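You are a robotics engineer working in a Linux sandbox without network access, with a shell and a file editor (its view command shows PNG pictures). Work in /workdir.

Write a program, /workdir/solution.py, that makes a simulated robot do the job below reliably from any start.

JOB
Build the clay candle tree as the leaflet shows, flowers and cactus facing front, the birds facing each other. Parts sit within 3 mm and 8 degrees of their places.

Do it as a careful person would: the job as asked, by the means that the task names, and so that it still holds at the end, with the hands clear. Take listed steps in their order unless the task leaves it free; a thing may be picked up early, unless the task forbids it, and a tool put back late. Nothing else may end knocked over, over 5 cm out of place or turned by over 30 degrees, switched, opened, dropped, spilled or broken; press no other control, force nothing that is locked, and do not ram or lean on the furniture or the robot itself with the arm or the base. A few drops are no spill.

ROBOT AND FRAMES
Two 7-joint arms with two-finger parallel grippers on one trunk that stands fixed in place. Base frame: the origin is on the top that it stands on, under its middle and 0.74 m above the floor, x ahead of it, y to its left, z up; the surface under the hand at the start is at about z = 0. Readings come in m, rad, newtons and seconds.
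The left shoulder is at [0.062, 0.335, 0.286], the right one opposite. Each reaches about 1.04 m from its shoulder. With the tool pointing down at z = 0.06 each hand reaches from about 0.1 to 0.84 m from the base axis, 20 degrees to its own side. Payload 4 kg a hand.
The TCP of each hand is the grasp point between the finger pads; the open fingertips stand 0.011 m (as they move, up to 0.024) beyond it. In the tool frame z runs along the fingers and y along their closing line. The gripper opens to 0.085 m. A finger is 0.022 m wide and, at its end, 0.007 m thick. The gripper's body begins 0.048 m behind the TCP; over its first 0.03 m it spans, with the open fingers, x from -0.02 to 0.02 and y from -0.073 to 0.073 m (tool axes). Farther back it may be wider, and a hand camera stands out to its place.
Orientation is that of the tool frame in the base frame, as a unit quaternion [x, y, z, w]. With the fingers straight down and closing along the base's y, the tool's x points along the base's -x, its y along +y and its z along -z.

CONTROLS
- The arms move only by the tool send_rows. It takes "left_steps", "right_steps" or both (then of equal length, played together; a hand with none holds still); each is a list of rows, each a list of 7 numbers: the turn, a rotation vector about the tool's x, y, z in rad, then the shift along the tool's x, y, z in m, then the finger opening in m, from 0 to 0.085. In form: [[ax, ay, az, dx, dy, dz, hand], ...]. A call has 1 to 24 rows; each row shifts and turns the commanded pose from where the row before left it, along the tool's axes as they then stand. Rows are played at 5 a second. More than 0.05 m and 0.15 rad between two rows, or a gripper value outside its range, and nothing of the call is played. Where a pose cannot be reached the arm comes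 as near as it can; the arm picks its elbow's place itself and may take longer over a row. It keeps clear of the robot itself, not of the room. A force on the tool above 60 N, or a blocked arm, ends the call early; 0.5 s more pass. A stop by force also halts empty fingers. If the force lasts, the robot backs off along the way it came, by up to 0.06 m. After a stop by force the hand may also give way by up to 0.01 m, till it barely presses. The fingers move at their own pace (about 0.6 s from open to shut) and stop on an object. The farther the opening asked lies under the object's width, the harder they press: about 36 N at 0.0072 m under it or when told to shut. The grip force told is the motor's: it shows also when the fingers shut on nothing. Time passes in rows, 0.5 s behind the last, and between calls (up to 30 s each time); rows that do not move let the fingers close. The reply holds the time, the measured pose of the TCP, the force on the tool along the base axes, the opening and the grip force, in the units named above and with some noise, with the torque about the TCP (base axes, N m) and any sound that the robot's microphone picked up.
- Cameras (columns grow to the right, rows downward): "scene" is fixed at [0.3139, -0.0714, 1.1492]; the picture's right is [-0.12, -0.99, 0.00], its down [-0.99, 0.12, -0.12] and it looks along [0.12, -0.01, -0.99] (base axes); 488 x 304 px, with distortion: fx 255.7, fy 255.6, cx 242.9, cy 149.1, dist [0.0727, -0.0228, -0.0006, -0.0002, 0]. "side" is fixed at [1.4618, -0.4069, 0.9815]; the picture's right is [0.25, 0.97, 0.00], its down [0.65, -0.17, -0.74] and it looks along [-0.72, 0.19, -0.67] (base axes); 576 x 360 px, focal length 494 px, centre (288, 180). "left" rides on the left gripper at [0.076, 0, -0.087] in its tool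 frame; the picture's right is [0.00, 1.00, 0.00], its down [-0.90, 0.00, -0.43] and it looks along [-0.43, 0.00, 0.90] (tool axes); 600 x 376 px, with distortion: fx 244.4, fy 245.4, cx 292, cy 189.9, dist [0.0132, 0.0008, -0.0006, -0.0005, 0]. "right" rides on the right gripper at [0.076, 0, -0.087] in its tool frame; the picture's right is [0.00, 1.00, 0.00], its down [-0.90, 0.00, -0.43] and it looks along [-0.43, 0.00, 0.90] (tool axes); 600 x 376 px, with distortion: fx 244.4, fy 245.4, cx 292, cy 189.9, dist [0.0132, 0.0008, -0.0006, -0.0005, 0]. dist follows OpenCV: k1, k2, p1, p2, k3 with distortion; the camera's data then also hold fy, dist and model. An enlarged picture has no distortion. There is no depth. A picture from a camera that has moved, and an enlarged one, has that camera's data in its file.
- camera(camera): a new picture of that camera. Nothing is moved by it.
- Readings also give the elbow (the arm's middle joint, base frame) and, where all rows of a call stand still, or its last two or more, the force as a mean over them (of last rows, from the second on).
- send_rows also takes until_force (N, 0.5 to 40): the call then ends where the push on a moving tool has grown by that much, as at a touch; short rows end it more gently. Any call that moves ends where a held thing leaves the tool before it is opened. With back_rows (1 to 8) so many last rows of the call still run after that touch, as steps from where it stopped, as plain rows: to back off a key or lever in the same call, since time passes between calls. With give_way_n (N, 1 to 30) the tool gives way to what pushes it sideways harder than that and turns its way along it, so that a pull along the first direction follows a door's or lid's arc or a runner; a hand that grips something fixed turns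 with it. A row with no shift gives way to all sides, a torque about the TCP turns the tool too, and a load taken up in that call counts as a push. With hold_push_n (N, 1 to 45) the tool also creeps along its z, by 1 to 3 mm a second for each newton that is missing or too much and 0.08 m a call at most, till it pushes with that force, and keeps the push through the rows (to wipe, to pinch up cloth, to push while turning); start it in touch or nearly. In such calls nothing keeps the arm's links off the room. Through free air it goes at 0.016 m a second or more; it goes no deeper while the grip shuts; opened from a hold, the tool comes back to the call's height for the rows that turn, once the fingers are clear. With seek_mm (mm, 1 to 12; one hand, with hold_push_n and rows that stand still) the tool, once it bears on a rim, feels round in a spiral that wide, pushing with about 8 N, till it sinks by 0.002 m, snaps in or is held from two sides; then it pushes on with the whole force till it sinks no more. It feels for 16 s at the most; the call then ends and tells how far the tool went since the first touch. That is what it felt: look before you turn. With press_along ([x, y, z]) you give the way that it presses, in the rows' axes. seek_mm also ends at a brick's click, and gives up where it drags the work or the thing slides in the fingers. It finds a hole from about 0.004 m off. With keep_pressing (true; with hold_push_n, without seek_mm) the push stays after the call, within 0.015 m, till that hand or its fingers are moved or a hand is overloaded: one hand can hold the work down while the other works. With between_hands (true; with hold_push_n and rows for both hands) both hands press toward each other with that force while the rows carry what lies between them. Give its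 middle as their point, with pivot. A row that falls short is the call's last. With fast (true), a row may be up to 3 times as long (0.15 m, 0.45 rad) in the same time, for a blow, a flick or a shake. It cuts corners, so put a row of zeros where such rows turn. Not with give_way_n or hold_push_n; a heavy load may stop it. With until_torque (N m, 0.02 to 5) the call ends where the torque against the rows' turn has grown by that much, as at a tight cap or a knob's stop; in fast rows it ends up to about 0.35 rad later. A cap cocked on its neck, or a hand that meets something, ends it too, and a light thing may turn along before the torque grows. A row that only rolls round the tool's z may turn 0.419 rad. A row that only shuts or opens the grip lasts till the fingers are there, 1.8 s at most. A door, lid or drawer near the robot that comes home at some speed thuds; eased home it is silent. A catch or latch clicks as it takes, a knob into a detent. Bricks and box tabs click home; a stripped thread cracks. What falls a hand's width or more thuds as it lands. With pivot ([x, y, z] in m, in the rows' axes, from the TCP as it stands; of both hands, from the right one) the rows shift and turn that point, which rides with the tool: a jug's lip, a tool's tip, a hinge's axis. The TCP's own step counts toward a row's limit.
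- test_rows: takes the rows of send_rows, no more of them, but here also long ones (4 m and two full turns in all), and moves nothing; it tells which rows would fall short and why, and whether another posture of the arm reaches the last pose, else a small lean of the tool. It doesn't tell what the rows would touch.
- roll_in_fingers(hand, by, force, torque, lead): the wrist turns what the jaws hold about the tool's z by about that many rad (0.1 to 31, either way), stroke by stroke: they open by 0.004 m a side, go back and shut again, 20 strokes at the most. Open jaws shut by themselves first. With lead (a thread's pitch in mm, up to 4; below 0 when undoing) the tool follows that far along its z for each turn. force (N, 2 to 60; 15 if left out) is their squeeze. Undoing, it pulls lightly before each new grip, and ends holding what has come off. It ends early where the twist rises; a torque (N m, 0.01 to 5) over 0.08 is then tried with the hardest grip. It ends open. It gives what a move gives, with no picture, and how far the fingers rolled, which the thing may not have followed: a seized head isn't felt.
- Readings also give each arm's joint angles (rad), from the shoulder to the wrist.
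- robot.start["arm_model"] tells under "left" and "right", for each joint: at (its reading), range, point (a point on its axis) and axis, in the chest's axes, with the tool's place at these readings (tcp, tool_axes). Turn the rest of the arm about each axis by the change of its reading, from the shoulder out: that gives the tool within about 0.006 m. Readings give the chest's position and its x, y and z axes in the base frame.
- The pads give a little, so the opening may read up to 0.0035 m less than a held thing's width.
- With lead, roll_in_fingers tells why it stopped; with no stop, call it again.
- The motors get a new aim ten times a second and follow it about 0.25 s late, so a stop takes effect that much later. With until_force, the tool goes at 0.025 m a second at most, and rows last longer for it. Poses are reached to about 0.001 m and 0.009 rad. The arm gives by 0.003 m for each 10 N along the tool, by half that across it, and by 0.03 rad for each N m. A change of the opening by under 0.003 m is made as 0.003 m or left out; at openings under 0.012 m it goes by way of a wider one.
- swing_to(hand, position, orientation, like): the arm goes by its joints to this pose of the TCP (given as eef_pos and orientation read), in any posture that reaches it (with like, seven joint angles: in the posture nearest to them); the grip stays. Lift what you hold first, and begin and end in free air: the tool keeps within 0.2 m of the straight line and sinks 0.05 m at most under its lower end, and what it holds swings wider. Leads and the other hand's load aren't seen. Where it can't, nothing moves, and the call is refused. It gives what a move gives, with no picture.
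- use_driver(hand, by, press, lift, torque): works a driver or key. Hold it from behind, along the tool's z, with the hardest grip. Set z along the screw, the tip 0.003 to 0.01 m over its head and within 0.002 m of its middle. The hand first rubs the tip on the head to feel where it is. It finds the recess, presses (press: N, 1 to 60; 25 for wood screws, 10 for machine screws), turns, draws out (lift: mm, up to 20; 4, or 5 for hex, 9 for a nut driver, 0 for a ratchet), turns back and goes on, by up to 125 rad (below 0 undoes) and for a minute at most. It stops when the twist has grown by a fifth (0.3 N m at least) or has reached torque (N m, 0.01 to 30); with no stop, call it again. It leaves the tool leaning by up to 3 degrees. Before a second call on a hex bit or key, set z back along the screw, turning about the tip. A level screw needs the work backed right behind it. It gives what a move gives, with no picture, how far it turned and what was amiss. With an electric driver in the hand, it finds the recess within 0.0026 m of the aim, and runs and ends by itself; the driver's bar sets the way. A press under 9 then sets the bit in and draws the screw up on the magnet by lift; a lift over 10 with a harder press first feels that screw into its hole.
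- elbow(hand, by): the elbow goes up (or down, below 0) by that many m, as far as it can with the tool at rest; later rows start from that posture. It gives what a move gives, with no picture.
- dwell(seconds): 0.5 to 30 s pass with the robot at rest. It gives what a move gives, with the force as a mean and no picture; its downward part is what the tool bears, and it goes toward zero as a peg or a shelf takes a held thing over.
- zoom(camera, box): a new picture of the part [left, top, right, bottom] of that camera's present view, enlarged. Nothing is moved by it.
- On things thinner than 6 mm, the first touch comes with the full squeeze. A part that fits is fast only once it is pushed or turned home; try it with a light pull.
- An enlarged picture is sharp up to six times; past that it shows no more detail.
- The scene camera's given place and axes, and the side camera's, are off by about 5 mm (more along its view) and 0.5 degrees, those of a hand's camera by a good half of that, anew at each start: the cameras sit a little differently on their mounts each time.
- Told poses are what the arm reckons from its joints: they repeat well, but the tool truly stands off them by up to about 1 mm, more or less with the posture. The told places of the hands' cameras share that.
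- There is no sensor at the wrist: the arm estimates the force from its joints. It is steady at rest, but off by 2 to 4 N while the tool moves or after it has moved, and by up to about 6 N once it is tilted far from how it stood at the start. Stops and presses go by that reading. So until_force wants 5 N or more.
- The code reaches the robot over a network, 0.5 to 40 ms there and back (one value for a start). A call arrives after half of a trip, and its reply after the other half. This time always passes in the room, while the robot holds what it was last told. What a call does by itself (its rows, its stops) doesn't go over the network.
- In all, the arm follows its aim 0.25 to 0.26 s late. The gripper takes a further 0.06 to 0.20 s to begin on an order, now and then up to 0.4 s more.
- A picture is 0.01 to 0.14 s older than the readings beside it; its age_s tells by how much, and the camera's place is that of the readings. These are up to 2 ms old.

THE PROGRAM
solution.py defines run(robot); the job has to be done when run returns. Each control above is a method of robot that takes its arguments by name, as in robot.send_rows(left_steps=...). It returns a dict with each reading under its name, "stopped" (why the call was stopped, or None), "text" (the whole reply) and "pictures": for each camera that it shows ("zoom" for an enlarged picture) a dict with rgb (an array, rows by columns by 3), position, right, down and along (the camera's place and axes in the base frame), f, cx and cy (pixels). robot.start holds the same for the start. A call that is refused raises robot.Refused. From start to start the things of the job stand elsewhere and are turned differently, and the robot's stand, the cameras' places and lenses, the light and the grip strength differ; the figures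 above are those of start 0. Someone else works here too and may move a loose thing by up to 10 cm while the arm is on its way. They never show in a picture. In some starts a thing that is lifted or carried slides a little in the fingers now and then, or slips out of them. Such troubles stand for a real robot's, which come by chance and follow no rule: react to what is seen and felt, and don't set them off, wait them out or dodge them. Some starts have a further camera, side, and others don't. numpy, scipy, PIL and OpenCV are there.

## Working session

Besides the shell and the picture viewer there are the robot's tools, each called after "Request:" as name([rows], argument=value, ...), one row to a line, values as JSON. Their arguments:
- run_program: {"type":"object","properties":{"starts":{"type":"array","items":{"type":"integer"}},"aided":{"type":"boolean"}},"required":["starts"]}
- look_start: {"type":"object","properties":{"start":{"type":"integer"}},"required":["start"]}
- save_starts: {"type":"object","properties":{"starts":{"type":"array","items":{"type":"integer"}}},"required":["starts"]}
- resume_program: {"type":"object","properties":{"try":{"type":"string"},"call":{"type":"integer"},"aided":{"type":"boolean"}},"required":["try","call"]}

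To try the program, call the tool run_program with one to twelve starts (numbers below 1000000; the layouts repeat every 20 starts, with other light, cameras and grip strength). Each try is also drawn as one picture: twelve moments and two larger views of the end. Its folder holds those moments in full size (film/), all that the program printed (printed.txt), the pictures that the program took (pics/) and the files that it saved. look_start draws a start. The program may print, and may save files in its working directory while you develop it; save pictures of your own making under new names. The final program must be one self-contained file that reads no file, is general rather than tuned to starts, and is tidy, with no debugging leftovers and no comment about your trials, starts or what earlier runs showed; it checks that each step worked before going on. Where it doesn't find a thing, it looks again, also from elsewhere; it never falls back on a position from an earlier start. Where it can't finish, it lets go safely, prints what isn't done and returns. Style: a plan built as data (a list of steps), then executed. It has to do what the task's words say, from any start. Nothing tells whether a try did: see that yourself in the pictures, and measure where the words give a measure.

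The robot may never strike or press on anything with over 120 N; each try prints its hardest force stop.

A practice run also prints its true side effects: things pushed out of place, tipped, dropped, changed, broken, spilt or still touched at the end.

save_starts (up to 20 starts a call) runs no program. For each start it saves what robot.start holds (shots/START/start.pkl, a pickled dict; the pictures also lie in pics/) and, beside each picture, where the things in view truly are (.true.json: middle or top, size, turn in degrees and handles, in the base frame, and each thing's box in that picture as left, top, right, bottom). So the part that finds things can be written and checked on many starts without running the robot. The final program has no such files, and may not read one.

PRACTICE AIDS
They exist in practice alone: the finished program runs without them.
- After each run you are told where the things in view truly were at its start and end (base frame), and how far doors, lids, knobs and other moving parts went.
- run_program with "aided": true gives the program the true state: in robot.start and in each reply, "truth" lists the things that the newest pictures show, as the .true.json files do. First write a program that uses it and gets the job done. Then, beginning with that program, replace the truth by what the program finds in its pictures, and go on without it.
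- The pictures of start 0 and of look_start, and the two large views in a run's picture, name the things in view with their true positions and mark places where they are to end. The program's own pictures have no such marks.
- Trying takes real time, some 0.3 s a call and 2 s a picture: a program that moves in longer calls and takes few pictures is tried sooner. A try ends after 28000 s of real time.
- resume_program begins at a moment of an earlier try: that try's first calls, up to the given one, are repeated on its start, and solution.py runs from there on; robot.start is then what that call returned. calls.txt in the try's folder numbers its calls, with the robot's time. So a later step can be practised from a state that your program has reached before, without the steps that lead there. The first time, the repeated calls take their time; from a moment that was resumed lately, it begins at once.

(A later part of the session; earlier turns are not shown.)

```bash
cd /workdir; cat src/50*.py src/60*.py
```

```text
# ---------------------------------------------------------------- the arms

FOLDED = np.array([(0, 0.05, 0, 1.4, 0, 1.7, 0), (0, -0.3, 0, 1.55, 0, 1.85, 0)])


def effort(postures, others):
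    """About how much it takes to swing between postures."""
    change = np.abs(postures - others)
    return change.max(-1) + 0.15 * change.sum(-1)


class Arm:
    """One arm: its kinematics, its camera's mount, and its state as last read."""

    def __init__(self, side, start):
        model = start["arm_model"][side]
        chest = pose(start["chest position"], np.transpose(start["chest axes"]))
        self.side, self.at, self.limits = side, np.array(model["at"]), np.array(model["range"])
        self.pivots = apply(chest, model["point"])
        self.axes = unit(np.array(model["axis"]) @ chest[:3, :3].T)
        self.foot = self.pivots[0] * (1, 1, 0)
        self.read(start)
        self.first_tool = self.aim = self.tool  # rows go on from the aim, not from where the tool got to
        self.mount = inverse(self.tool) @ told_frame(start["pictures"][side])
        self.asked = min(self.opening, 0.085)
        self.looks, self.shunned = [], []  # where it has looked from, and postures that have failed
        self.load = self.in_hand = self.width = self.as_taken = None
        self.clear_height = None  # set while the hand is down among things

    def read(self, reply):
        turn = Rotation.from_quat(reply[self.side + "_orientation"]).as_matrix()
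        self.tool = pose(reply[self.side + "_eef_pos"], turn)
        self.joints = np.array(reply[self.side + "_joint angles"])
        self.opening = reply[self.side + "_grip_width"]
        self.force = np.array(reply[self.side + "_contact_force"])

    def chain(self, postures):
        """The tool poses, and the joints' pivots and axes, for rows of joint angles."""
        frames = np.tile(np.eye(4), (len(postures), 1, 1))
        pivots, axes = [], []
        for pivot, axis, angles in zip(self.pivots, self.axes, (postures - self.at).T):
            pivots.append(frames[:, :3, :3] @ pivot + frames[:, :3, 3])
            axes.append(frames[:, :3, :3] @ axis)
            frames[:, :3, :3] = frames[:, :3, :3] @ Rotation.from_rotvec(np.outer(angles, axis)).as_matrix()
            frames[:, :3, 3] = pivots[-1] - frames[:, :3, :3] @ pivot
        return frames @ self.first_tool, np.stack(pivots, 1), np.stack(axes, 1)

    def tool_at(self, posture):
        return self.chain(posture[None])[0][0]

    def solve(self, tools, seeds, margin=0.1):
        """Postures near `seeds`, with the same third joint, for tool poses; NaN where none is."""
        tools = np.array(tools)
        postures = np.array(np.broadcast_to(seeds, (len(tools), 7)))
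        for step in range(16):
            now, pivots, axes = self.chain(postures)
            turn = turn_vector(tools[:, :3, :3] @ now[:, :3, :3].transpose(0, 2, 1))
            if step < 2:
                postures[:, 6] += (turn * axes[:, 6]).sum(1)
                continue
            error = np.c_[tools[:, :3, 3] - now[:, :3, 3], 0.3 * turn]
            slopes = np.concatenate([np.cross(axes, now[:, None, :3, 3] - pivots), 0.3 * axes], 2)
            slopes[:, 2] = 0
            square = slopes.transpose(0, 2, 1) @ slopes + 1e-4 * np.eye(6)
            change = (slopes @ np.linalg.solve(square, error[..., None]))[..., 0]
            postures += change / np.maximum(1, 2 * np.abs(change).max(1, keepdims=True))
        postures = wrap(postures)
        good = (np.linalg.norm(error, axis=1) < MM) & (self.slack(postures) > margin)
        return np.where(good[:, None] & (postures[:, 3:4] > 0.3), postures, np.nan)

    def reach(self, tools, elbow=0.0):
        """Elbow-up postures for tool poses, with the third joint at `elbow`."""
        tools = np.array(tools)
        wrists = tools[:, :3, 3] - 0.31 * tools[:, :3, 2] - self.foot
        seeds = np.tile([0, 0.4, elbow, 1.5, 0, 1.2, 0], (len(tools), 1))
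        seeds[:, 0] = np.arctan2(wrists[:, 1], wrists[:, 0]) * self.axes[0, 2]
        return self.solve(tools, seeds)

    def slack(self, postures):
        return np.minimum(postures - self.limits[:, 0], self.limits[:, 1] - postures).min(-1)

    def mistrust(self, posture):
        return sum(6 for failed in self.shunned if effort(failed, posture) < 0.6)

    def column(self):
        return turned(lathe(UNKNOWN, [(0, 50), (190, 50), (230, 68), (330, 68), (350, 40)]),
                      pose(self.foot))

    def links(self):
        """The moving links as they stand, without the hand."""
        shoulder, elbow, wrist, flange = self.chain(self.joints[None])[1][0, [1, 3, 5, 6]] / MM
        return (cone(UNKNOWN, shoulder, elbow, 62, 62) + ball(UNKNOWN, elbow, 75)
                + cone(UNKNOWN, elbow, wrist, 60, 52) + ball(UNKNOWN, wrist, 65)
                + cone(UNKNOWN, wrist, flange, 52, 44))

    def hand(self):
        return turned(hand_solids(self.opening / MM), self.tool)

    def solids(self):
        return self.column() + self.links() + self.hand()

    def cloud(self):
        """Points on the hand and its load, in the tool frame."""
        points = hand_points(5 * round(self.opening / MM / 5), 8)
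        return points if self.load is None else np.r_[points, apply(self.in_hand, self.load.kind.points[::3])]


# ---------------------------------------------------------------- what stands where

LEAST_SCORE, SURE_SCORE, GOOD_WORTH, FULL_WORTH = 0.55, 0.72, 0.5, 0.6
BLIND = np.eye(UNKNOWN + 1)[UNKNOWN]
SMALL_KINDS = [kind for kind in KIT if kind not in (FOOT, *BOUGHS)]
Sighting = namedtuple("Sighting", "kind match worth")


class Part:
    """A part that has been found: `worth` rates its best sighting, `base` is what it is built on."""

    def __init__(self, kind, frame, worth):
        self.kind, self.pose, self.worth = kind, frame, worth
        self.base = self.step = None

    def solids(self):
        return turned(self.kind.solids, self.pose)

    def points(self):
        return apply(self.pose, self.kind.points)

    def middle(self):
        return apply(self.pose, UP * self.kind.height / 2)

    def upright(self):
        return lean_of(self.pose) < 0.3


class World:
    """The table (its y points to the wall), the leaflet and the parts, as far as seen."""

    CELL, HALF = 0.008, 170

    def __init__(self, arms):
        self.arms, self.parts, self.built = arms, [], {}
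        self.table = self.leaflet = None
        self.missed = []  # parts that have gone from the hand or from their place
        self.upset = False  # whether parts may have fallen over
        self.unexplored = 0.25  # up to this height there may be things that are not known yet
        side = (np.arange(2 * self.HALF) - self.HALF) * self.CELL
        self.ground = grid(side, side, [0])
        self.votes, self.whites = np.zeros((len(self.ground), 3)), []

    def robot(self):
        return MAST + [solid for arm in self.arms for solid in arm.solids()]

    def around(self, *left_out):
        """The leaflet and all parts but these and the held ones, as solids."""
        left_out += tuple(arm.load for arm in self.arms)
        leaflet = [] if self.leaflet is None else turned(LEAFLET, self.leaflet)
        return leaflet + [s for part in self.parts if part not in left_out for s in part.solids()]

    def over_table(self, points, margin=0.0):
        return (np.abs(apply(inverse(self.table), points)[..., :2]) < TABLE_SIZE / 2 - margin).all(-1)

    def table_colour(self, view):
        """The colour of the table top in this view, or None if too little of it shows."""
        spots = view.on_level(pixel_grid(view), 0)
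        known = (self.over_table(spots, 0.03) if self.table is not None else
                 (np.abs(spots - self.arms[0].foot * (1, 0, 0))[..., :2] < (0.08, 0.33)).all(-1))
        known &= ~covered(view, view.robot + self.around())
        return np.median(view.rgb[known], 0) if known.sum() > 300 else None

    def find_furniture(self, view):
        """Adds a wide view to what is known of the table and the leaflet."""
        relative = view.rgb / view.grey
        value = relative.mean(2)
        tint = np.ptp(relative, axis=2) / (value + 0.05)
        told = ~covered(view, view.robot) & ~view.blank()
        top = ramp(tint, 0.16, 0.08) * ramp(value, 1.35, 1.2) * ramp(value, 0.4, 0.55)
        floor = ramp(relative[..., 0] / (relative[..., 2] + 0.01), 1.17, 1.27) * (value > 0.6)
        white = ramp(value, 1.15, 1.3) * ramp(tint, 0.3, 0.2)
        near = np.linalg.norm(self.ground - view.eye, axis=1) < 2.5 * view.eye[2]
        self.votes += view.look_up(np.dstack([top * told, floor * told, told]), self.ground) * near[:, None]
        self.whites.append((view, (2 * white - 1) * told))
        self.fit_table()
        self.fit_leaflet()

    def fit_table(self):
        """The table is the grey oblong under both arms, with floor to be seen before it."""
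        side = 2 * self.HALF
        seen = (self.votes[:, :2] / (self.votes[:, 2:] + 0.3)).astype(np.float32)
        feet, best = np.array([arm.foot for arm in self.arms]), -np.inf
        size = np.rint(TABLE_SIZE / self.CELL).astype(int)
        for angle in np.arange(0, np.pi, DEG / 2):
            turn = yawed(angle)[:2, :2]
            warp = np.c_[turn[::-1], self.HALF - turn[::-1].sum(1) * self.HALF]
            top, floor = cv2.split(cv2.warpAffine(seen.reshape(side, side, 2), warp, (side, side),
                                                  flags=cv2.INTER_LINEAR | cv2.WARP_INVERSE_MAP))
            sums = (cv2.boxFilter(top - 4 * floor, -1, size, normalize=False)
                    + 2 * cv2.boxFilter(floor, -1, size + 12, normalize=False))
            across = feet[:, :2] @ turn
            low, high = across.max(0) - TABLE_SIZE / 2, across.min(0) + TABLE_SIZE / 2
            (x0, y0), (x1, y1) = (np.array([low, high]) / self.CELL + self.HALF).astype(int)
            sums = sums[y0:y1 + 1, x0:x1 + 1]
            if sums.size and sums.max() > best:
                best, (y, x) = sums.max(), np.unravel_index(sums.argmax(), sums.shape)
                centre = (np.array([x + x0, y + y0, self.HALF]) - self.HALF) * self.CELL
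                self.table = yawed(angle) @ pose(centre)
        x, y, _ = apply(inverse(self.table), self.ground).T
        beside = (np.abs(x) < TABLE_SIZE[0] / 2) & (np.abs(np.abs(y) - TABLE_SIZE[1] / 2 - 0.08) < 0.08)
        if seen[beside, 1] @ np.sign(y[beside]) > 0:
            self.table = self.table @ yawed(np.pi)

    def fit_leaflet(self):
        """The leaflet is the white board before the wall that faces the table's front."""
        width, length = LEAFLET_SIZE * MM
        sheet = grid(np.linspace(-0.48, 0.48, 12) * width, np.linspace(0.02, 0.98, 9) * length, [0])
        rim = grid(np.linspace(-0.56, 0.56, 14) * width, np.linspace(-0.1, 0.4, 6) * length, [0])
        rim = rim[(np.abs(rim[:, 0]) > width / 2) | (rim[:, 1] < -0.01)]
        x, y, z = apply(LEAFLET_FACE, np.r_[sheet, rim]).T
        signs = np.r_[np.ones(len(sheet)), -2 * np.ones(len(rim))]

        def best_of(places):
            cos, sin = np.cos(places[:, 2:]), np.sin(places[:, 2:])
            spots = apply(self.table, np.stack(np.broadcast_arrays(
                places[:, :1] + cos * x - sin * y, places[:, 1:2] + sin * x + cos * y, z), -1))
            return places[sum(view.look_up(white, spots) @ signs for view, white in self.whites).argmax()]

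        place = best_of(grid(np.arange(-25, 26) * 0.02, np.arange(12) * 0.02, np.arange(-3, 4) * 8 * DEG))
        place = best_of(place + grid(*[np.arange(-5, 6)] * 3) * (0.004, 0.004, 1.5 * DEG))
        self.leaflet = self.table @ pose((*place[:2], 0), UP * place[2])

    def loose(self, kind=None):
        """The parts that are neither built in nor held."""
        held = [arm.load for arm in self.arms]
        return [part for part in self.parts
                if part.base is None and part not in held and kind in (None, part.kind)]

    def complete(self):
        return not KIT - Counter(part.kind for part in self.parts if part.worth > GOOD_WORTH)

    def forget(self, part):
        self.parts = [other for other in self.parts if other is not part]

    def miss(self, part):
        """Strikes off a part that is not where it should be, and all that was built on it."""
        for borne in self.borne_by(part):
            self.miss(borne)
        self.forget(part)
        self.built = {name: other for name, other in self.built.items() if other is not part}
        self.missed.append(part)

    def borne_by(self, part):
        return [other for other in self.parts if other.base is part and other is not part]

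    def seat(self, step):
        """The pose that a step's part takes on its base, as that stands."""
        return self.built[step.base].pose @ pose(np.multiply(step.place, MM), UP * step.turn * DEG)

    def build_in(self, part, step):
        part.base, part.step, self.built[step.name] = self.built[step.base], step, part
        self.move(part, self.seat(step))

    def move(self, part, frame):
        change = frame @ inverse(part.pose)
        for borne in self.borne_by(part):
            self.move(borne, change @ borne.pose)
        part.pose = frame

    def table_shares(self, view, hidden, grain):
        """The colours on the table, but for where solids hide it or pixels are over `grain` wide.

        Where a part may show against the floor, only colours that the floor lacks are told.
        """
        shares = colour_shares(view.rgb, view.grey)
        spots, tops = (view.on_level(pixel_grid(view), height) for height in (0, 0.05))
        far = np.linalg.norm(spots - view.eye, axis=2) > min(2.2 * view.eye[2], grain * view.focal)
        relative = view.rgb / view.grey
        glaring = (shares[..., [GREEN, PINK]].max(2) > 0.3) | (relative.min(2) < 0.4 * relative.max(2))
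        told = self.over_table(spots, 0.004) | (glaring & self.over_table(tops, -0.03))
        shares[far | view.blank() | ~told] = BLIND
        shares[covered(view, view.robot, LOOSE_HEIGHT) | covered(view, hidden)] = BLIND
        return shares

    def unexplained(self, view, colours=HUES):
        """Where this view shows colours that belong to no well-known part."""
        known = self.around(*[part for part in self.parts if part.worth <= GOOD_WORTH])
        shares = self.table_shares(view, known, 6 * MM)
        return view.on_level(np.concatenate([patches(view, shares, colour) for colour in colours]), 0.025)

    def notice(self, view):
        """Brings the loose parts up to date with a view."""
        shares = self.table_shares(view, self.around(*self.loose()), 2.6 * MM)

        def sighting(kind, frame, reach):
            match = likeness(view, shares, kind, frame, reach)
            grain = np.linalg.norm(frame[:3, 3] - view.eye) / view.focal / MM
            return Sighting(kind, match, min(match.score * match.visible ** 0.5 - 0.12 * grain, FULL_WORTH))

        def account_for(part):
            shares[covered(view, part.solids())] = BLIND

        doubtful = {}
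        for part in sorted(self.loose(), key=lambda p: -len(p.kind.points)):
            seen = sighting(part.kind, part.pose, 0.008)
            if seen.match.score < SURE_SCORE and seen.match.visible > 0.6:
                doubtful[part] = seen
                continue
            if seen.worth >= part.worth and seen.match.visible > 0.6:
                part.pose, part.worth = seen.match.pose, seen.worth
            account_for(part)
        for kinds in ([FOOT] * (not self.built), [LONG_BOUGH], [SHORT_BOUGH], SMALL_KINDS):
            kinds = [kind for kind in kinds if KIT[kind] > sum(p.kind is kind for p in self.built.values())]
            middles = {colour: patches(view, shares, colour) for colour in {kind.colour for kind in kinds}}
            found = [sighting(kind, frame, 0.02 if kind is FOOT else 0.006) for kind in kinds
                     for rest in [np.eye(4)] + kind.falls * self.upset
                     for frame in guesses(view, middles[kind.colour], kind, rest)]
            for seen in sorted(found, key=lambda s: -s.match.score):
                if seen.match.score > LEAST_SCORE and seen.match.visible > 0.6:
                    seen = sighting(seen.kind, seen.match.pose, 0.002)
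                    if seen.match.score > LEAST_SCORE and seen.match.visible > 0.6 and self.admits(seen):
                        account_for(self.enter(seen, doubtful))
            for part in doubtful:
                if part.kind in kinds and doubtful[part].match.score > 0.4:
                    account_for(part)
        self.parts = [part for part in self.parts if part not in doubtful
                      or doubtful[part].match.score > 0.3 or doubtful[part].match.visible < 0.8]

    def follow_tree(self, view):
        """Moves the tree to where this view shows its foot, if that is plainly another place."""
        foot = self.built["foot"]
        shares = self.table_shares(view, self.around(foot, *self.built.values()), 2.6 * MM)
        frames = guesses(view, patches(view, shares, BLUE), FOOT, yawed(yaw_of(foot.pose)))
        here, *elsewhere = [likeness(view, shares, FOOT, frame, 0.02) for frame in [foot.pose] + frames]
        best = max([here] + elsewhere, key=lambda match: match.score)
        if best.score > LEAST_SCORE and best.visible > 0.6:
            self.move(foot, best.pose)

    def admits(self, seen):
        """Whether the place of a sighting is not taken by a larger part that is well known."""
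        larger = [part.points() for part in self.parts
                  if part.worth > GOOD_WORTH and len(part.kind.points) > 1.6 * len(seen.kind.points)
                  and part.kind not in SMALL_KINDS]
        return all(np.linalg.norm(points - seen.match.pose[:3, 3], axis=1).min() > 0.007 for points in larger)

    def enter(self, seen, doubtful):
        """Takes a sighting for a new part, or for the one that was known in about that place."""
        new = Part(seen.kind, seen.match.pose, seen.worth)
        for old in self.loose():
            large = old.kind is new.kind and new.kind not in SMALL_KINDS
            if np.linalg.norm(old.middle() - new.middle()) < (1 if large else 0.02):
                gone = old in doubtful and doubtful.pop(old).match.score < seen.match.score - 0.15
                if gone or new.worth >= old.worth:
                    old.kind, old.pose, old.worth = new.kind, new.pose, new.worth
                return old
        self.parts.append(new)
        return new
```

```bash
cd /workdir; cat src/70*.py src/80*.py
```

```text
# ---------------------------------------------------------------- finding ways

MAST_POINTS, LEAFLET_POINTS = surface_points(MAST, 6 * MM), surface_points(LEAFLET, 6 * MM)
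TRAVEL_ROOM, LINK_ROOM, FINGER_ROOM = 0.022, 0.012, 2.5 * MM
ELBOWS = (0, 0.6, -0.6, 1.1, -1.1)
SCATTER = np.array([0.4, 0.3, 0.4, 0.3, 0.3, 0.3, 0.6])
MOST_TILT = 76 * DEG

# Balls that enclose an arm's links: between which two joints, how far along, and the radius.
LINK_BALLS = np.array([(1, 3, share, 0.058) for share in np.linspace(0.42, 0.88, 5)]
                      + [(3, 5, 0, 0.072), (5, 6, 0, 0.06), (5, 6, 0.3, 0.05), (5, 6, 0.55, 0.043)]
                      + [(3, 5, share, 0.055) for share in np.linspace(0.17, 0.85, 5)])
HAND_BALLS = np.array([(0, 0, -0.01), (0, 0, -0.08), (0.05, 0, -0.13)])


def link_balls(pivots):
    start, end = (pivots[:, LINK_BALLS[:, column].astype(int)] for column in (0, 1))
    return start + (end - start) * LINK_BALLS[:, 2:3]


class Obstacles:
    """A cloud of points, the table and the wall, to measure the room that is left to an arm."""

    def __init__(self, world, points):
        columns = [surface_points(arm.column(), 6 * MM) for arm in world.arms]
        leaflet = apply(world.leaflet, LEAFLET_POINTS)
        self.tree = cKDTree(np.concatenate([MAST_POINTS, leaflet, *columns, *points]), balanced_tree=False)
        self.level, self.backward = world.unexplored, world.table[:3, 1]
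        self.wall = world.table[:3, 3] @ self.backward + TABLE_SIZE[1] / 2 - 0.02

    @classmethod
    def of(cls, world, arm, other=True):
        """All that this arm and its load can run into, with or without the other arm."""
        others = [surface_points(second.links() + second.hand(), 10 * MM)
                  for second in world.arms if other and second is not arm]
        return cls(world, others + [part.points() for part in world.parts if part is not arm.load])

    def room(self, points, limit):
        near = self.tree.query(points, distance_upper_bound=limit)[0]
        return np.minimum(np.minimum(near, limit), self.wall - points @ self.backward)

    def link_room(self, pivots):
        return (self.room(link_balls(pivots), 0.12) - LINK_BALLS[:, 3]).min(1)

    def rooms(self, arm, postures, cloud):
        """The room around the links, and around, beneath and behind a cloud that moves with the tool."""
        tools, pivots, _ = arm.chain(postures)
        points = cloud @ tools[:, :3, :3].transpose(0, 2, 1) + tools[:, None, :3, 3]
        upper_arm = np.linalg.norm(points[:, ::5, None] - link_balls(pivots)[:, None, :5], axis=3)
        return np.stack([self.link_room(pivots), self.room(points, 0.03).min(1),
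                         points[..., 2].min(1) - self.level, upper_arm.min((1, 2)) - 0.065], 1)

    def allow(self, arm, postures):
        return (self.rooms(arm, postures, arm.cloud()) > TRAVEL_ROOM).all(1)


def route(arm, goal, obstacles):
    """Postures to swing through from where the arm stands to `goal`; none if there is no way."""
    cloud = arm.cloud()
    ends = np.array([arm.joints, goal])
    end_rooms = np.minimum(obstacles.rooms(arm, ends, cloud), TRAVEL_ROOM)
    end_tools = arm.chain(ends)[0]

    def free(postures):
        """Near the two ends, which may be tight, less room is asked for."""
        tools = arm.chain(postures)[0]
        away = np.linalg.norm(tools[:, None, :3, 3] - end_tools[:, :3, 3], axis=2)
        asked = (end_rooms - 0.15 * np.abs(end_rooms) - MM + 0.12 * away[..., None]).min(1)
        return (obstacles.rooms(arm, postures, cloud) > np.minimum(asked, TRAVEL_ROOM)).all(1)

    def free_between(one, other):
        count = 6 + int(np.abs(other - one) @ (60, 60, 35, 45, 25, 30, 12))
        postures = np.linspace(one, other, count)[1:-1]
        return all(free(postures[start::4]).all() for start in range(4))

    between = np.linspace(*ends, 5)
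    tools = arm.chain(between)[0]
    vias = [arm.solve(pose(UP * rise) @ tools, between) for rise in (0.04, 0.09, 0.16, 0.25, 0.35)]
    vias += [np.where((1, 0, 0, 0, 0, 0, 1), between, folded) for folded in FOLDED]
    vias = np.concatenate(vias)
    vias = vias[np.isfinite(vias[:, 0])]
    scattered = np.repeat(vias, 4, 0)
    scattered = np.r_[scattered, np.repeat(ends, 60, 0)]
    spread = np.where(np.arange(len(scattered)) < 4 * len(vias), 1, 0.35)[:, None] * SCATTER
    scattered += np.random.default_rng(len(arm.shunned)).normal(size=scattered.shape) * spread
    for nodes in (vias, np.r_[vias, scattered[arm.slack(scattered) > 0.1]]):
        nodes = np.r_[ends, nodes[free(nodes)]]
        costs, passed = effort(nodes[:, None], nodes) + 0.35, set()
        for _ in range(250):
            before, path = dijkstra(costs, indices=1, return_predecessors=True)[1], [0]
            while before[path[-1]] >= 0:
                path.append(before[path[-1]])
            if len(path) == 1:
                break
            for a, b in zip(path, path[1:]):
                if (a, b) not in passed and not free_between(nodes[a], nodes[b]):
                    costs[a, b] = costs[b, a] = 0
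                    break
                passed.add((a, b))
            else:
                return list(nodes[path[1:]])
    return []


def pointing_down(direction, tilt):
    """The tool's turn when it closes along `direction` and leans to its camera's side by `tilt`."""
    return yawed(direction - np.pi / 2) @ pose(turn=(0, np.pi, 0)) @ pose(turn=(0, -tilt, 0))


# The tool's pose in a part's frame. Holds with one key are the same to the part's symmetry.
Hold = namedtuple("Hold", "key tool width cost")
Way = namedtuple("Way", "arm hold tool posture")


@functools.cache
def holds_of(kind):
    """The holds on a part that stands upright."""
    holds, (low, width, directions) = [], kind.grip
    for direction, tilt in itertools.product(directions, range(-50, 51, 10)):
        turn = pointing_down(direction * DEG, tilt * DEG)
        past_axis = (14 - 11 * abs(np.sin(tilt * DEG))) / np.cos(tilt * DEG)
        place = UP * (low + 14) + turn[:3, 2] * (past_axis - fingertip(width))
        key = (tilt, direction % (360 // kind.symmetry) if kind.symmetry else 0)
        cost = (tilt / 22) ** 2 + 0.3 * (tilt < 0) + 0.8 * (kind.symmetry == 2 and direction % 90 > 0)
        holds.append(Hold(key, shifted(turn, place * MM), width, cost))
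    return holds


def side_holds(part):
    """The holds on a part that has fallen over, with the camera toward the part's top."""
    (height, width), axis = part.kind.waist, part.pose[:3, 2]
    heading = np.arctan2(axis[1], axis[0])
    directions = np.multiply(ALL_ROUND, DEG) if axis[2] < -0.95 else heading + np.array([-90, 90]) * DEG
    holds, level = [], part.points()[:, 2].min()
    for direction, tilt in itertools.product(directions, np.arange(-20, 51, 5) * DEG):
        turn = pointing_down(direction, tilt)
        tool = shifted(turn, apply(part.pose, UP * height * MM) - turn[:3, 2] * fingertip(width) * MM)
        past_axis = (apply(tool, pad_corners(width))[:, 2].min() - level - MM) / np.cos(tilt)
        slant = np.arccos(-turn[:3, 2] @ axis)
        if past_axis > 2 * MM and slant > 55 * DEG and turn[:3, 0] @ axis > 0.1:
            tool = inverse(part.pose) @ tool @ pose(UP * min(past_axis, 12 * MM))
            holds.append(Hold(len(holds), tool, width, ((slant / DEG - 70) / 12) ** 2))
    return holds


def holds_now(arm, turns, width):
    """The hold that an arm has on its load, as it comes out in these turns (degrees) of the load."""
    return [Hold(None, yawed(turn * DEG) @ inverse(arm.in_hand), width, 0) for turn in turns]


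class Site:
    """A part in some pose, and the ways in which a hand can go straight down on it and up again."""

    def __init__(self, world, part, frame, holds, depth=0.0):
        self.frame, self.depth, self.rooms = frame, depth, {}
        own = apply(frame, part.kind.points)
        self.rise = max(depth + 0.025, np.ptp(own[:, 2]) + 0.02)
        self.points = np.concatenate([own] + [p.points() for p in world.parts if p is not part])
        self.world, self.ways = world, []
        tools = frame @ np.array([hold.tool for hold in holds])
        self.pad_level = min(apply(tool, pad_corners(hold.width))[:, 2].min()
                             for tool, hold in zip(tools, holds))
        beneath = ((self.points[:, 2] < self.pad_level - 0.3 * MM)
                   & (np.linalg.norm(self.points[:, :2] - own[:, :2].mean(0), axis=1) < 0.06))
        self.obstacles = Obstacles(world, [self.points[~beneath]])
        for arm in [arm for arm in world.arms if arm.load is part] or world.arms:
            waiting = np.flatnonzero(-tools[:, 2, 2] > np.cos(MOST_TILT + 0.1))
            for elbow in ELBOWS:
                waiting = self.try_reaching(arm, holds, tools, waiting, elbow)

    def try_reaching(self, arm, holds, tools, waiting, elbow):
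        """Notes the ways that work with this elbow and returns the holds that are still without."""
        if not len(waiting):
            return waiting
        low = arm.reach(tools[waiting], elbow)
        numbers, low = waiting[np.isfinite(low[:, 0])], low[np.isfinite(low[:, 0])]
        if not len(numbers):
            return waiting
        high = arm.solve(pose(UP * self.rise) @ tools[numbers], low)
        good = effort(low, high) < 1.2
        for postures in (low, np.where(good[:, None], high, low)):
            good &= self.obstacles.link_room(arm.chain(postures)[1]) > LINK_ROOM
        self.ways += [Way(arm, holds[n], tools[n], q) for n, q in zip(numbers[good], high[good])]
        return np.setdiff1d(waiting, numbers[good])

    def room(self, way):
        """The least room that the opened hand has on its way down."""
        if id(way.hold) not in self.rooms:
            points = apply(way.tool, hand_points(way.hold.width + OPENING_PLAY, 3.5))
            room = 0.008 if points[:, 2].min() > max(self.pad_level - 2 * MM, 0.5 * MM) else 0
            for rise in np.linspace(0, self.rise, 2 + int(self.rise / 0.008)):
                if room > FINGER_ROOM:
                    room = min(room, self.obstacles.room(points + UP * rise, room).min())
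            self.rooms[id(way.hold)] = room
        return self.rooms[id(way.hold)]

    def tightness(self, way):
        """How poorly a way suits for lack of room, of a clear view on the part, or of a way up."""
        room = self.room(way)
        if room <= FINGER_ROOM:
            return np.inf
        eye = apply(way.tool, way.arm.mount[:3, 3])
        sight = np.linspace(eye, self.frame[:3, 3], 16)[:10] + UP * self.depth
        hidden = self.obstacles.room(sight, 0.007).min() < 0.007
        hand = apply(raised(way.tool, self.rise), hand_points(way.hold.width, 8))
        roofed = any(self.obstacles.room(hand + UP * rise, 0.008).min() < 0.008 for rise in (0.04, 0.08, 0.14))
        return (max(0.0065 - room, 0) / 0.002) ** 2 + 3 * hidden + 2 * roofed


def strain(way):
    """How poorly a way suits: a hand that leans, joints near their ends, an earlier failure."""
    return way.hold.cost / 2 + 3 * max(0.35 - way.arm.slack(way.posture), 0) + way.arm.mistrust(way.posture)


def best_ways(*sites):
    """One way for each site in turn, all with the same arm and hold; or None."""
    options = [(0.0, ())]
    for site in sites:
        alike = {}
        for way in site.ways:
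            alike.setdefault((way.arm, way.hold.key), []).append((way, strain(way)))
        options = [(cost + extra + 0.4 * effort(ways[-1].posture if ways else way.arm.joints, way.posture),
                    ways + (way,))
                   for cost, ways in options
                   for way, extra in (alike.get((ways[0].arm, ways[0].hold.key), []) if ways
                                      else itertools.chain(*alike.values()))]
    least, best = np.inf, None
    for cost, ways in sorted(options, key=lambda option: option[0]):
        for site, way in zip(sites[::-1], ways[::-1]):
            cost += site.tightness(way) if cost < least else 0
        if cost < least:
            least, best = cost, ways
    return best


def stands_for(world, arm):
    """Poses in which the load could be put on a free part of the table, the handiest first.

    It stands upright in them if the hand can lean that far.
    """
    part, tool = arm.load, inverse(arm.in_hand)
    excess = max(np.arccos(np.clip(-tool[2, 2], -1, 1)) - MOST_TILT, 0)
    rest = pose(turn=unit(np.cross(UP, tool[:3, 2])) * (excess > 5 * DEG) * excess)
    lowest = apply(rest @ tool, hand_points(arm.width, 3.5))[:, 2].min() - 1.5 * MM
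    rest = raised(rest, -min(apply(rest, part.kind.points)[:, 2].min(), lowest))
    clouds = [other.points() for other in world.parts if other is not part]
    standing = Obstacles(world, clouds).tree.data
    taken = cKDTree(standing[standing[:, 2] < 0.25, :2])
    options = []
    for x, y, turn in grid(np.arange(-12, 13) * 0.05, np.arange(-6, 7) * 0.05, np.arange(12) * 30 * DEG):
        frame = world.table @ pose((x, y, 0), UP * turn) @ rest
        points = apply(frame, part.kind.points[::25])
        room = taken.query(points[:, :2], distance_upper_bound=0.08)[0].min()
        if room > 0.03 and world.over_table(points, 0.04).all():
            away = np.linalg.norm(frame[:3, 3] - world.built["foot"].pose[:3, 3])
            options.append((5 * away - 25 * min(room, 0.08), frame))
    costs, frames = map(np.array, zip(*options))
    postures = arm.reach(frames @ tool)
    costs = costs + 0.4 * effort(postures, arm.joints) + np.random.default_rng(0).random(len(costs))
    return frames[np.argsort(costs)[:np.isfinite(costs).sum()]]


# ---------------------------------------------------------------- moving and looking

class Setback(Exception):
    """Something went otherwise than planned, so the step has to be tried again."""


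def separation(arm, postures, other, other_postures):
    """For each posture of one arm, the least gap to the other arm in any of its postures."""
    def balls(arm, postures):
        tools, pivots, _ = arm.chain(np.array(postures))
        return np.concatenate([link_balls(pivots), [apply(tool, HAND_BALLS) for tool in tools]], 1)

    theirs = balls(other, other_postures).reshape(-1, 3)
    return np.linalg.norm(balls(arm, postures)[:, :, None] - theirs, axis=3).min((1, 2)) - 0.13


class Body:
    """Carries out moves and takes pictures, keeping the arms' states up to date."""

    def __init__(self, robot):
        self.robot = robot
        self.arms = [Arm(side, robot.start) for side in ("left", "right")]
        self.world = World(self.arms)
        self.lenses = {name: View.of(picture) for name, picture in robot.start["pictures"].items()}

    def other(self, arm):
        return self.arms[arm is self.arms[0]]

    def heed(self, arm, aim, reply):
        """Reads a move's reply and tells why it was stopped, if it was."""
        for either in self.arms:
            either.read(reply)
        distance, angle = gap_between(aim, arm.tool)
        arm.aim = arm.tool if reply["stopped"] or distance > 2.5 * MM or angle > 0.03 else aim
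        if arm.load:
            arm.load.pose = arm.tool @ arm.in_hand
            if arm.opening < LEAST_WIDTH:
                part, arm.load, self.world.upset = arm.load, None, True
                self.world.miss(part)
                raise Setback("the part slipped out")
        return reply["stopped"]

    def follow(self, arm, tools, **options):
        """Sends the rows that lead through these tool poses."""
        for batch in itertools.batched(tools, 24):
            steps = [inverse(one) @ other for one, other in zip([arm.aim, *batch], batch)]
            rows = [np.r_[turn_vector(step), step[:3, 3], arm.asked].tolist() for step in steps]
            stopped = self.heed(arm, batch[-1], self.robot.send_rows(**{arm.side + "_steps": rows}, **options))
            if stopped:
                return stopped
        return None

    def straight(self, arm, tool, stride=0.02, **options):
        distance, angle = gap_between(arm.aim, tool)
        count = 1 + int(max(distance / stride, angle / 0.1))
        return self.follow(arm, [blend(arm.aim, tool, (n + 1) / count) for n in range(count)], **options)

    def settle(self, arm, tool):
        """Goes to a pose nearby through free air, and makes up for what the arm falls short by."""
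        for _ in range(3):
            if self.straight(arm, tool):
                raise Setback("the hand met something")
            if gap_between(arm.tool, tool)[0] < 1.3 * MM:
                return
            arm.aim = arm.tool
        raise Setback("the hand cannot get there")

    def rise(self, arm):
        """Takes a hand that is down among things straight up."""
        height, arm.clear_height = arm.clear_height, None
        if height is not None and height > arm.aim[2, 3]:
            self.straight(arm, raised(arm.aim, height - arm.aim[2, 3]))

    def grip(self, arm, opening):
        if opening != arm.asked:
            arm.asked = opening
            self.follow(arm, [arm.aim])

    def swing(self, arm, goal):
        """Swings by the joints, in pieces that stay near enough to a straight line."""
        tools = arm.chain(np.linspace(arm.joints, goal, 3 + int(12 * effort(arm.joints, goal))))[0]
        way = tools[:, :3, 3]
        line = np.linspace(way[0], way[-1], len(way))
        if np.linalg.norm(way - line, axis=1).max() > 0.12 or way[:, 2].min() < line[:, 2].min() - 0.03:
            self.swing(arm, (arm.joints + goal) / 2)
            return self.swing(arm, goal)
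        try:
            stopped = self.heed(arm, tools[-1], self.robot.swing_to(
                hand=arm.side, position=way[-1].tolist(), like=goal.tolist(),
                orientation=Rotation.from_matrix(tools[-1, :3, :3]).as_quat().tolist()))
        except self.robot.Refused:
            stopped = self.follow(arm, arm.chain(np.linspace(arm.joints, goal, 2 * len(way)))[0][1:])
        if stopped:
            raise Setback("the arm was stopped on its way")

    def go(self, arm, goal, obstacles):
        path = route(arm, goal, obstacles)
        for posture in path:
            self.swing(arm, posture)
        return bool(path)

    def park(self, arm, gap, postures):
        """Folds an arm away, if need be, to leave a gap to the other arm in these postures."""
        other = self.other(arm)
        if arm.tool[2, 3] > 0.28 and separation(arm, [arm.joints], other, postures)[0] > gap:
            return
        parked = np.array([(turn, *folded[1:6], arm.joints[6]) for folded in FOLDED
                           for turn in np.arange(-2.8, 2.9, 0.2)])
        obstacles = Obstacles.of(self.world, arm)
        parked = parked[obstacles.allow(arm, parked)]
        lack = np.maximum(gap + 0.05 - separation(arm, parked, other, postures), 0)
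        for goal in parked[np.argsort(effort(parked, arm.joints) + 20 * lack)[:4]]:
            if effort(arm.joints, goal) < 0.3 or self.go(arm, goal, obstacles):
                return

    def travel(self, arm, goal, *later):
        """Brings an arm to a posture, with the other one out of its way there and `later`."""
        postures = np.concatenate([np.linspace(*ends, 5) for ends in itertools.pairwise([arm.joints, goal, *later])])
        for gap in (0.1, 0.3):
            self.park(self.other(arm), gap, postures[1:])
            if self.go(arm, goal, Obstacles.of(self.world, arm)):
                return
        arm.shunned.append(goal)
        raise Setback("there is no free way")

    def look_at(self, point, distance, arms, tilt=15, aside=0.0):
        """Brings a point into the picture of one of the arms, from a side it has not yet seen."""
        options = []
        for arm in arms:
            sight = arm.mount[:3, 3] + distance * arm.mount[:3, :3] @ unit(np.array([aside, -0.15, 1]))
            tools = np.array([pose(point) @ pointing_down(direction * DEG, tilt * DEG) @ pose(-sight)
                              for direction in ALL_ROUND])
            postures = arm.reach(tools)
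            tools, postures = tools[np.isfinite(postures[:, 0])], postures[np.isfinite(postures[:, 0])]
            if len(postures):
                free = Obstacles.of(self.world, arm, other=False).allow(arm, postures)
                earlier = [side for spot, side in arm.looks if np.linalg.norm(spot - point) < 0.1]
                for tool, posture in zip(tools[free], postures[free]):
                    sameness = sum(max(tool[:3, 1] @ side, 0) ** 2 for side in earlier)
                    cost = effort(arm.joints, posture) + 8 * sameness + arm.mistrust(posture)
                    options.append((cost, arm, posture))
        if not options:
            return None
        _, arm, posture = min(options, key=lambda option: option[0])
        self.travel(arm, posture)
        arm.looks.append((point, arm.tool[:3, 1]))
        return arm

    def camera_frame(self, camera):
        return next((arm.tool @ arm.mount for arm in self.arms if arm.side == camera), self.lenses[camera].frame)

    def view_of(self, camera, picture):
        view = View.of(picture, self.lenses[camera].grey, self.world.robot())
        view.frame = self.camera_frame(camera)
        return view

    def wide(self, camera, picture=None):
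        """A whole picture, which also tells how this camera shows grey."""
        view = self.view_of(camera, picture or self.robot.camera(camera=camera)["pictures"][camera])
        grey = self.world.table_colour(view)
        if grey is not None or view.grey is None:
            view.grey = self.lenses[camera].grey = np.median(view.rgb, (0, 1)) if grey is None else grey
        return view

    def enlarged(self, camera, points, most=6):
        """A picture that is enlarged as far as it still holds the points."""
        lens = self.lenses[camera]
        lens.frame = self.camera_frame(camera)
        pixels = np.clip(lens.project(points), 0, lens.size)
        half = lens.size / 2 * np.clip(((np.ptp(pixels, axis=0) + 16) / lens.size).max(), 1 / most, 1)
        middle = np.clip((pixels.min(0) + pixels.max(0)) / 2, half, lens.size - half)
        reply = self.robot.zoom(camera=camera, box=np.r_[middle - half, middle + half].round(2).tolist())
        return self.view_of(camera, reply["pictures"]["zoom"])
```

```bash
cd /workdir; cat src/85*.py
```

```text
# ---------------------------------------------------------------- finding and measuring things

GOOD_FIT, LEAST_LIKENESS = 0.45, 0.25
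MOST_TURN, MOST_SWAY = 5 * DEG, 1.8 * MM
MOUNT_PLAY = freedom(np.eye(4), (3, 3, 4), (0.4, 0.4, 0.4))
RIGHT, CROOKED, MISSING = range(3)


def standing_play(shift, turn, lean=0.1):
    return freedom(np.eye(4), (shift, shift, 0.3), (lean, lean, turn))


def level_with(tool):
    """The tool's turn as it would be without its lean."""
    return pointing_down(np.arctan2(tool[1, 1], tool[0, 1]), 0)


def straightening(world, part):
    """The turn about the rod that would bring the bough under a part in line with the foot."""
    bough = part.base
    if bough.kind not in BOUGHS:
        return np.eye(4)
    return bough.pose @ yawed(yaw_of(inverse(bough.pose) @ world.seat(bough.step))) @ inverse(bough.pose)


class Surveyor:
    """Keeps the knowledge of the world true with the hands' cameras."""

    def __init__(self, body):
        self.body, self.world, self.arms = body, body.world, body.arms

    def inspect(self, camera):
        """Takes a wide look, and closer ones at all that is coloured and not yet well known."""
        view = self.body.wide(camera)
        if self.world.unexplored > LOOSE_HEIGHT:
            self.world.find_furniture(view)
        self.world.notice(view)
        spots = self.world.unexplained(view)
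        for _ in range(3):
            if not len(spots) or self.world.complete():
                break
            pixels = view.project(spots)
            together = (np.abs(pixels[:, None] - pixels) < view.size / 8).all(2)
            chosen = together[together.sum(1).argmax()]
            self.world.notice(self.body.enlarged(camera, spots[chosen], 3))
            spots = spots[~chosen]
        return view

    def explore(self, point, distance, arms, *aim):
        """Inspects a place from a new side; the result is the wide view, if an arm got there."""
        arm = self.body.look_at(point, distance, arms, *aim)
        return arm and self.inspect(arm.side)

    def search(self, kind, near=(), count=1):
        """Looks round, from ever new places, till so many loose parts of this kind are known."""
        sweep = [apply(self.world.table, (x, y, 0)) for y in (-0.15, 0.1) for x in (0, 0.35, -0.35)]
        places, followed = [(point, 0.42) for point in [*near, *sweep]], [UP]
        while len(self.world.loose(kind)) < count:
            if not places or len(followed) > 10:
                self.world.upset = True
                raise Setback(f"no {kind.name} is to be seen")
            view = self.explore(*places.pop(0), self.arms)
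            for spot in self.world.unexplained(view, [kind.colour])[:2] if view else []:
                if np.linalg.norm(followed - spot, axis=1).min() > 0.08:
                    followed.append(spot)
                    places.insert(0, (spot, 0.28))

    def look_for_missed(self):
        """Looks for the parts that have gone astray, and over the tree if they may have hit it."""
        missed, self.world.missed = self.world.missed, []
        foot = self.world.built["foot"]
        for part in missed:
            place, count = part.middle() * (1, 1, 0), len(self.world.loose(part.kind)) + 1
            if self.world.upset and np.linalg.norm(place - foot.pose[:3, 3]) < 0.25:
                self.review(list(self.world.built.values()))
            if part.step is None or part.step.name not in self.world.built:
                self.search(part.kind, [place, place], count)

    def calibrate(self, arm):
        """Learns how an arm's camera sits from its finger pads, and from the foot seen from several sides."""
        self.search(FOOT)
        foot = max(self.world.loose(FOOT), key=lambda part: part.worth)
        foot_views, pad_views, openings = [], [], []
        for distance, tilt, aside in ((0.36, 10, -0.55), (0.36, 10, 0.55), (0.3, 35, 0)):
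            if self.explore(foot.middle() - UP * 0.03, distance, [arm], tilt, aside):
                foot_views.append(self.body.enlarged(arm.side, foot.points()))
                pad_views.append(self.body.enlarged(arm.side, corners_of(arm.hand()[:2])))
                openings.append(arm.opening / MM)
                pad_views[-1].frame, pad_views[-1].robot = arm.mount, hand_solids(openings[-1])[2:]
        if len(foot_views) < 2:
            raise Setback("the foot cannot be looked at")
        fit = refine(pad_views, pads(np.mean(openings), BLACK), np.eye(4), FIXED, (), (6, 3, 1.5, 1), MOUNT_PLAY)
        if fit.agreement < GOOD_FIT:
            fit = Fit(None, 0, np.eye(4), MOUNT_PLAY)
        mount, play = arm.mount, fit.mount_free
        for reaches in ((14, 7, 3), (3, 1.5, 1)):
            foot_views, mount = [view.moved(fit.mount) for view in foot_views], mount @ fit.mount
            fit = refine(foot_views, FOOT.solids, foot.pose, freedom(np.eye(4), (12, 12, 0.7), (0, 0, 3)),
                         self.world.around(foot), reaches, play)
            foot.pose = keyed_turn([view.moved(fit.mount) for view in foot_views], FOOT, fit.pose) if reaches[0] > 3 else fit.pose
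        if fit.agreement < GOOD_FIT:
            raise Setback("the foot could not be measured")
        arm.mount, arm.calibrated, foot.worth = mount @ fit.mount, True, 1
        return foot

    def get_ready(self):
        """Learns the furniture, the cameras' mounts and the foot."""
        if self.world.unexplored > LOOSE_HEIGHT:
            for camera in ("scene", "left", "right"):
                self.world.find_furniture(self.body.wide(camera, self.body.robot.start["pictures"][camera]))
            self.explore(apply(self.world.table, (0, 0.1, 0)), 0.5, self.arms)
            self.world.find_furniture(self.body.wide("scene"))
            self.world.unexplored = LOOSE_HEIGHT
        waiting = [arm for arm in self.arms if not arm.calibrated]
        for arm in sorted(waiting, key=lambda arm: np.linalg.norm(arm.tool[:3, 3] - self.world.table[:3, 3])):
            foot = self.calibrate(arm)
        foot.base = self.world.built["foot"] = foot

    def measure(self, part, views, play, reaches=(4, 2, 1), borne=()):
        """Fits a part, with those `borne` by it, to the views, and tells whether that went well."""
        solids = part.kind.solids + [s for other in borne for s in turned(other.solids(), inverse(part.pose))]
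        fit = refine(views, solids, part.pose, play, self.world.around(part, *borne), reaches)
        if fit.agreement > GOOD_FIT:
            self.world.move(part, fit.pose)
        return fit.agreement > GOOD_FIT

    def measure_foot(self, views, *play):
        foot = self.world.built["foot"]
        self.world.move(foot, pose(foot.pose[:3, 3] * (1, 1, 0), UP * yaw_of(foot.pose)))
        on_pins = [part for part in self.world.borne_by(foot) if part.step.depth == PIN_HEIGHT]
        return self.measure(foot, views, *play, borne=[part for part in on_pins if part.kind is not CUP])

    def measure_seated(self, part, views, play, reaches=(4, 2, 1)):
        """Measures a built part, which may be off its seat by `play` (mm, lean and turn in degrees)."""
        seat, (shift, lean, turn) = self.world.seat(part.step), play
        self.world.move(part, seat @ yawed(yaw_of(inverse(seat) @ part.pose)))
        free = freedom(seat, [shift] * 3, (lean, lean, turn * (part.kind.symmetry in (1, 2))))
        return self.measure(part, views, free, reaches)

    def measure_tree(self, views, base):
        """Measures the foot and then, one by one, the parts from there up to `base`."""
        if base.kind is not FOOT:
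            self.measure_tree(views, base.base)
            self.measure_seated(base, views, (0.3, 0.3, 1.5))
        elif not self.measure_foot(views, standing_play(2, 0.5)):
            self.tree_astray = True
            raise Setback("the tree is not where it was")

    def find_tree(self):
        foot = self.world.built["foot"]
        arm = self.body.look_at(foot.middle() - UP * 0.05, 0.45, self.arms)
        if arm:
            self.world.follow_tree(self.body.wide(arm.side))
            view = self.body.enlarged(arm.side, foot.points(), 2)
            self.tree_astray = not self.measure_foot([view], standing_play(12, 4), (14, 7, 3, 1.5))
        if self.tree_astray:
            raise Setback("the tree is not to be found")

    def relocate(self, arm, part):
        """Measures a part from close by, before it is taken."""
        kind, known = part.kind, part.pose
        for _ in range(2):
            view = self.body.enlarged(arm.side, part.points(), 4)
            play = (standing_play(4, 10 * (kind.symmetry in (1, 2))) if part.upright() else
                    np.r_[standing_play(4, 12, 3), freedom(part.pose, (0, 0, 0), (0, 0, 5 * (kind.symmetry in (1, 2))))])
            if self.measure(part, [view], play, (6, 3, 1.5)):
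                if len(kind.keys) and part.upright():
                    part.pose = keyed_turn([view], kind, part.pose)
                    self.measure(part, [view], standing_play(1, 3), (1, 0.7))
                part.worth = FULL_WORTH
                return
            part.worth = 0
            self.world.notice(self.body.wide(arm.side))
            if part not in self.world.parts or part.pose is known:
                break
        self.world.miss(part)
        raise Setback(f"the {kind.name} is not where it was")

    def note_load(self, arm, part):
        """Measures how a part sits between the fingers that have just closed on it, if it does."""
        view = self.body.enlarged(arm.side, part.points())
        play = (freedom(level_with(arm.tool), (0.3, 1.5, 0.3), (0, 0, 8 * bool(part.kind.symmetry)))
                if part.upright() else freedom(np.eye(4), (2, 2, 1), (4, 4, 8)))
        fits = self.measure(part, [view], play, (3, 1.5, 0.8))
        arm.in_hand, arm.as_taken = inverse(arm.tool) @ part.pose, (view, arm.tool, part.pose)
        return fits

    def check_load(self, arm):
        """Follows how the held part has slid in the fingers since it was taken."""
        part, (before, tool, frame) = arm.load, arm.as_taken
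        centre = apply(frame, UP * apply(inverse(frame), tool[:3, 3])[2])
        free = np.r_[freedom(level_with(tool), (1.2, 0.4, 4), (0.7, 4, 0)),
                     freedom(frame, (0, 0, 0), (0, 0, 7 * bool(part.kind.symmetry)))]
        now = self.body.enlarged(arm.side, part.points())
        twist, alike = slide_between(before, now, turned(part.kind.solids, frame), centre, free)
        if alike < LEAST_LIKENESS:
            raise Setback(f"the {part.kind.name} has shifted too far in the fingers")
        arm.in_hand = inverse(tool) @ nudged(pose(centre), twist) @ shifted(frame, -centre)
        part.pose = arm.tool @ arm.in_hand

    def past_load(self, arm, points):
        """An enlarged picture in which the held part counts as a piece of the robot."""
        view = self.body.enlarged(arm.side, points)
        view.robot += arm.load.solids()
        return view

    def bough_yields(self, arm):
        """Whether the load presses the long bough down, which has some play on the rod."""
        bough, place = self.world.built["long bough"], arm.load.pose[:3, 3]
        borne = self.world.borne_by(bough)
        view = self.past_load(arm, bough.points()[np.linalg.norm(bough.points() - place, axis=1) < 0.09])
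        solids = turned([s for part in [bough] + borne for s in part.solids()], inverse(bough.pose))
        fit = refine([view], solids, bough.pose, freedom(bough.pose, [0.3] * 3, (0.5, 3, 0.7)),
                     self.world.around(bough, *borne), (8, 4, 2, 1))
        return fit.agreement < GOOD_FIT or place[2] - apply(fit.pose @ inverse(bough.pose), place)[2] > 3.5 * MM

    def state_of(self, part, view):
        """How a built part looks in a view."""
        if not self.measure_seated(part, [view], (0.6, 1.5, 5), (4, 2, 1.2)):
            return MISSING
        place = part.pose[:3, 3]
        sway = np.linalg.norm(apply(straightening(self.world, part), place) - place)
        turn = abs(yaw_of(inverse(self.world.seat(part.step)) @ part.pose))
        return CROOKED if part.kind not in BOUGHS and (turn > MOST_TURN or sway > MOST_SWAY) else RIGHT

    def review(self, parts):
        """Looks at built parts from several sides till each is seen to sit right.

        Those that are never seen count as missed; the result is those that stand crooked.
        """
        states = {part: MISSING for part in parts if part.step}
        for closer in range(4):
            doubtful = [part for part in states if states[part] != RIGHT]
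            if not doubtful:
                break
            points = np.concatenate([part.points() for part in doubtful])
            arm = self.body.look_at(points.mean(0), 0.3, self.arms, 35 - 10 * closer)
            if not arm:
                continue
            view = self.body.enlarged(arm.side, np.concatenate([part.points() for part in self.world.built.values()]))
            self.measure_tree([view], self.world.built["foot"])
            for part in doubtful:
                near = self.body.enlarged(arm.side, part.points(), 4) if closer else view
                states[part] = min(states[part], self.state_of(part, near))
        for part in states:
            if states[part] == MISSING and part in self.world.parts:
                self.world.upset = True
                self.world.miss(part)
        return [part for part in states if states[part] == CROOKED]
```

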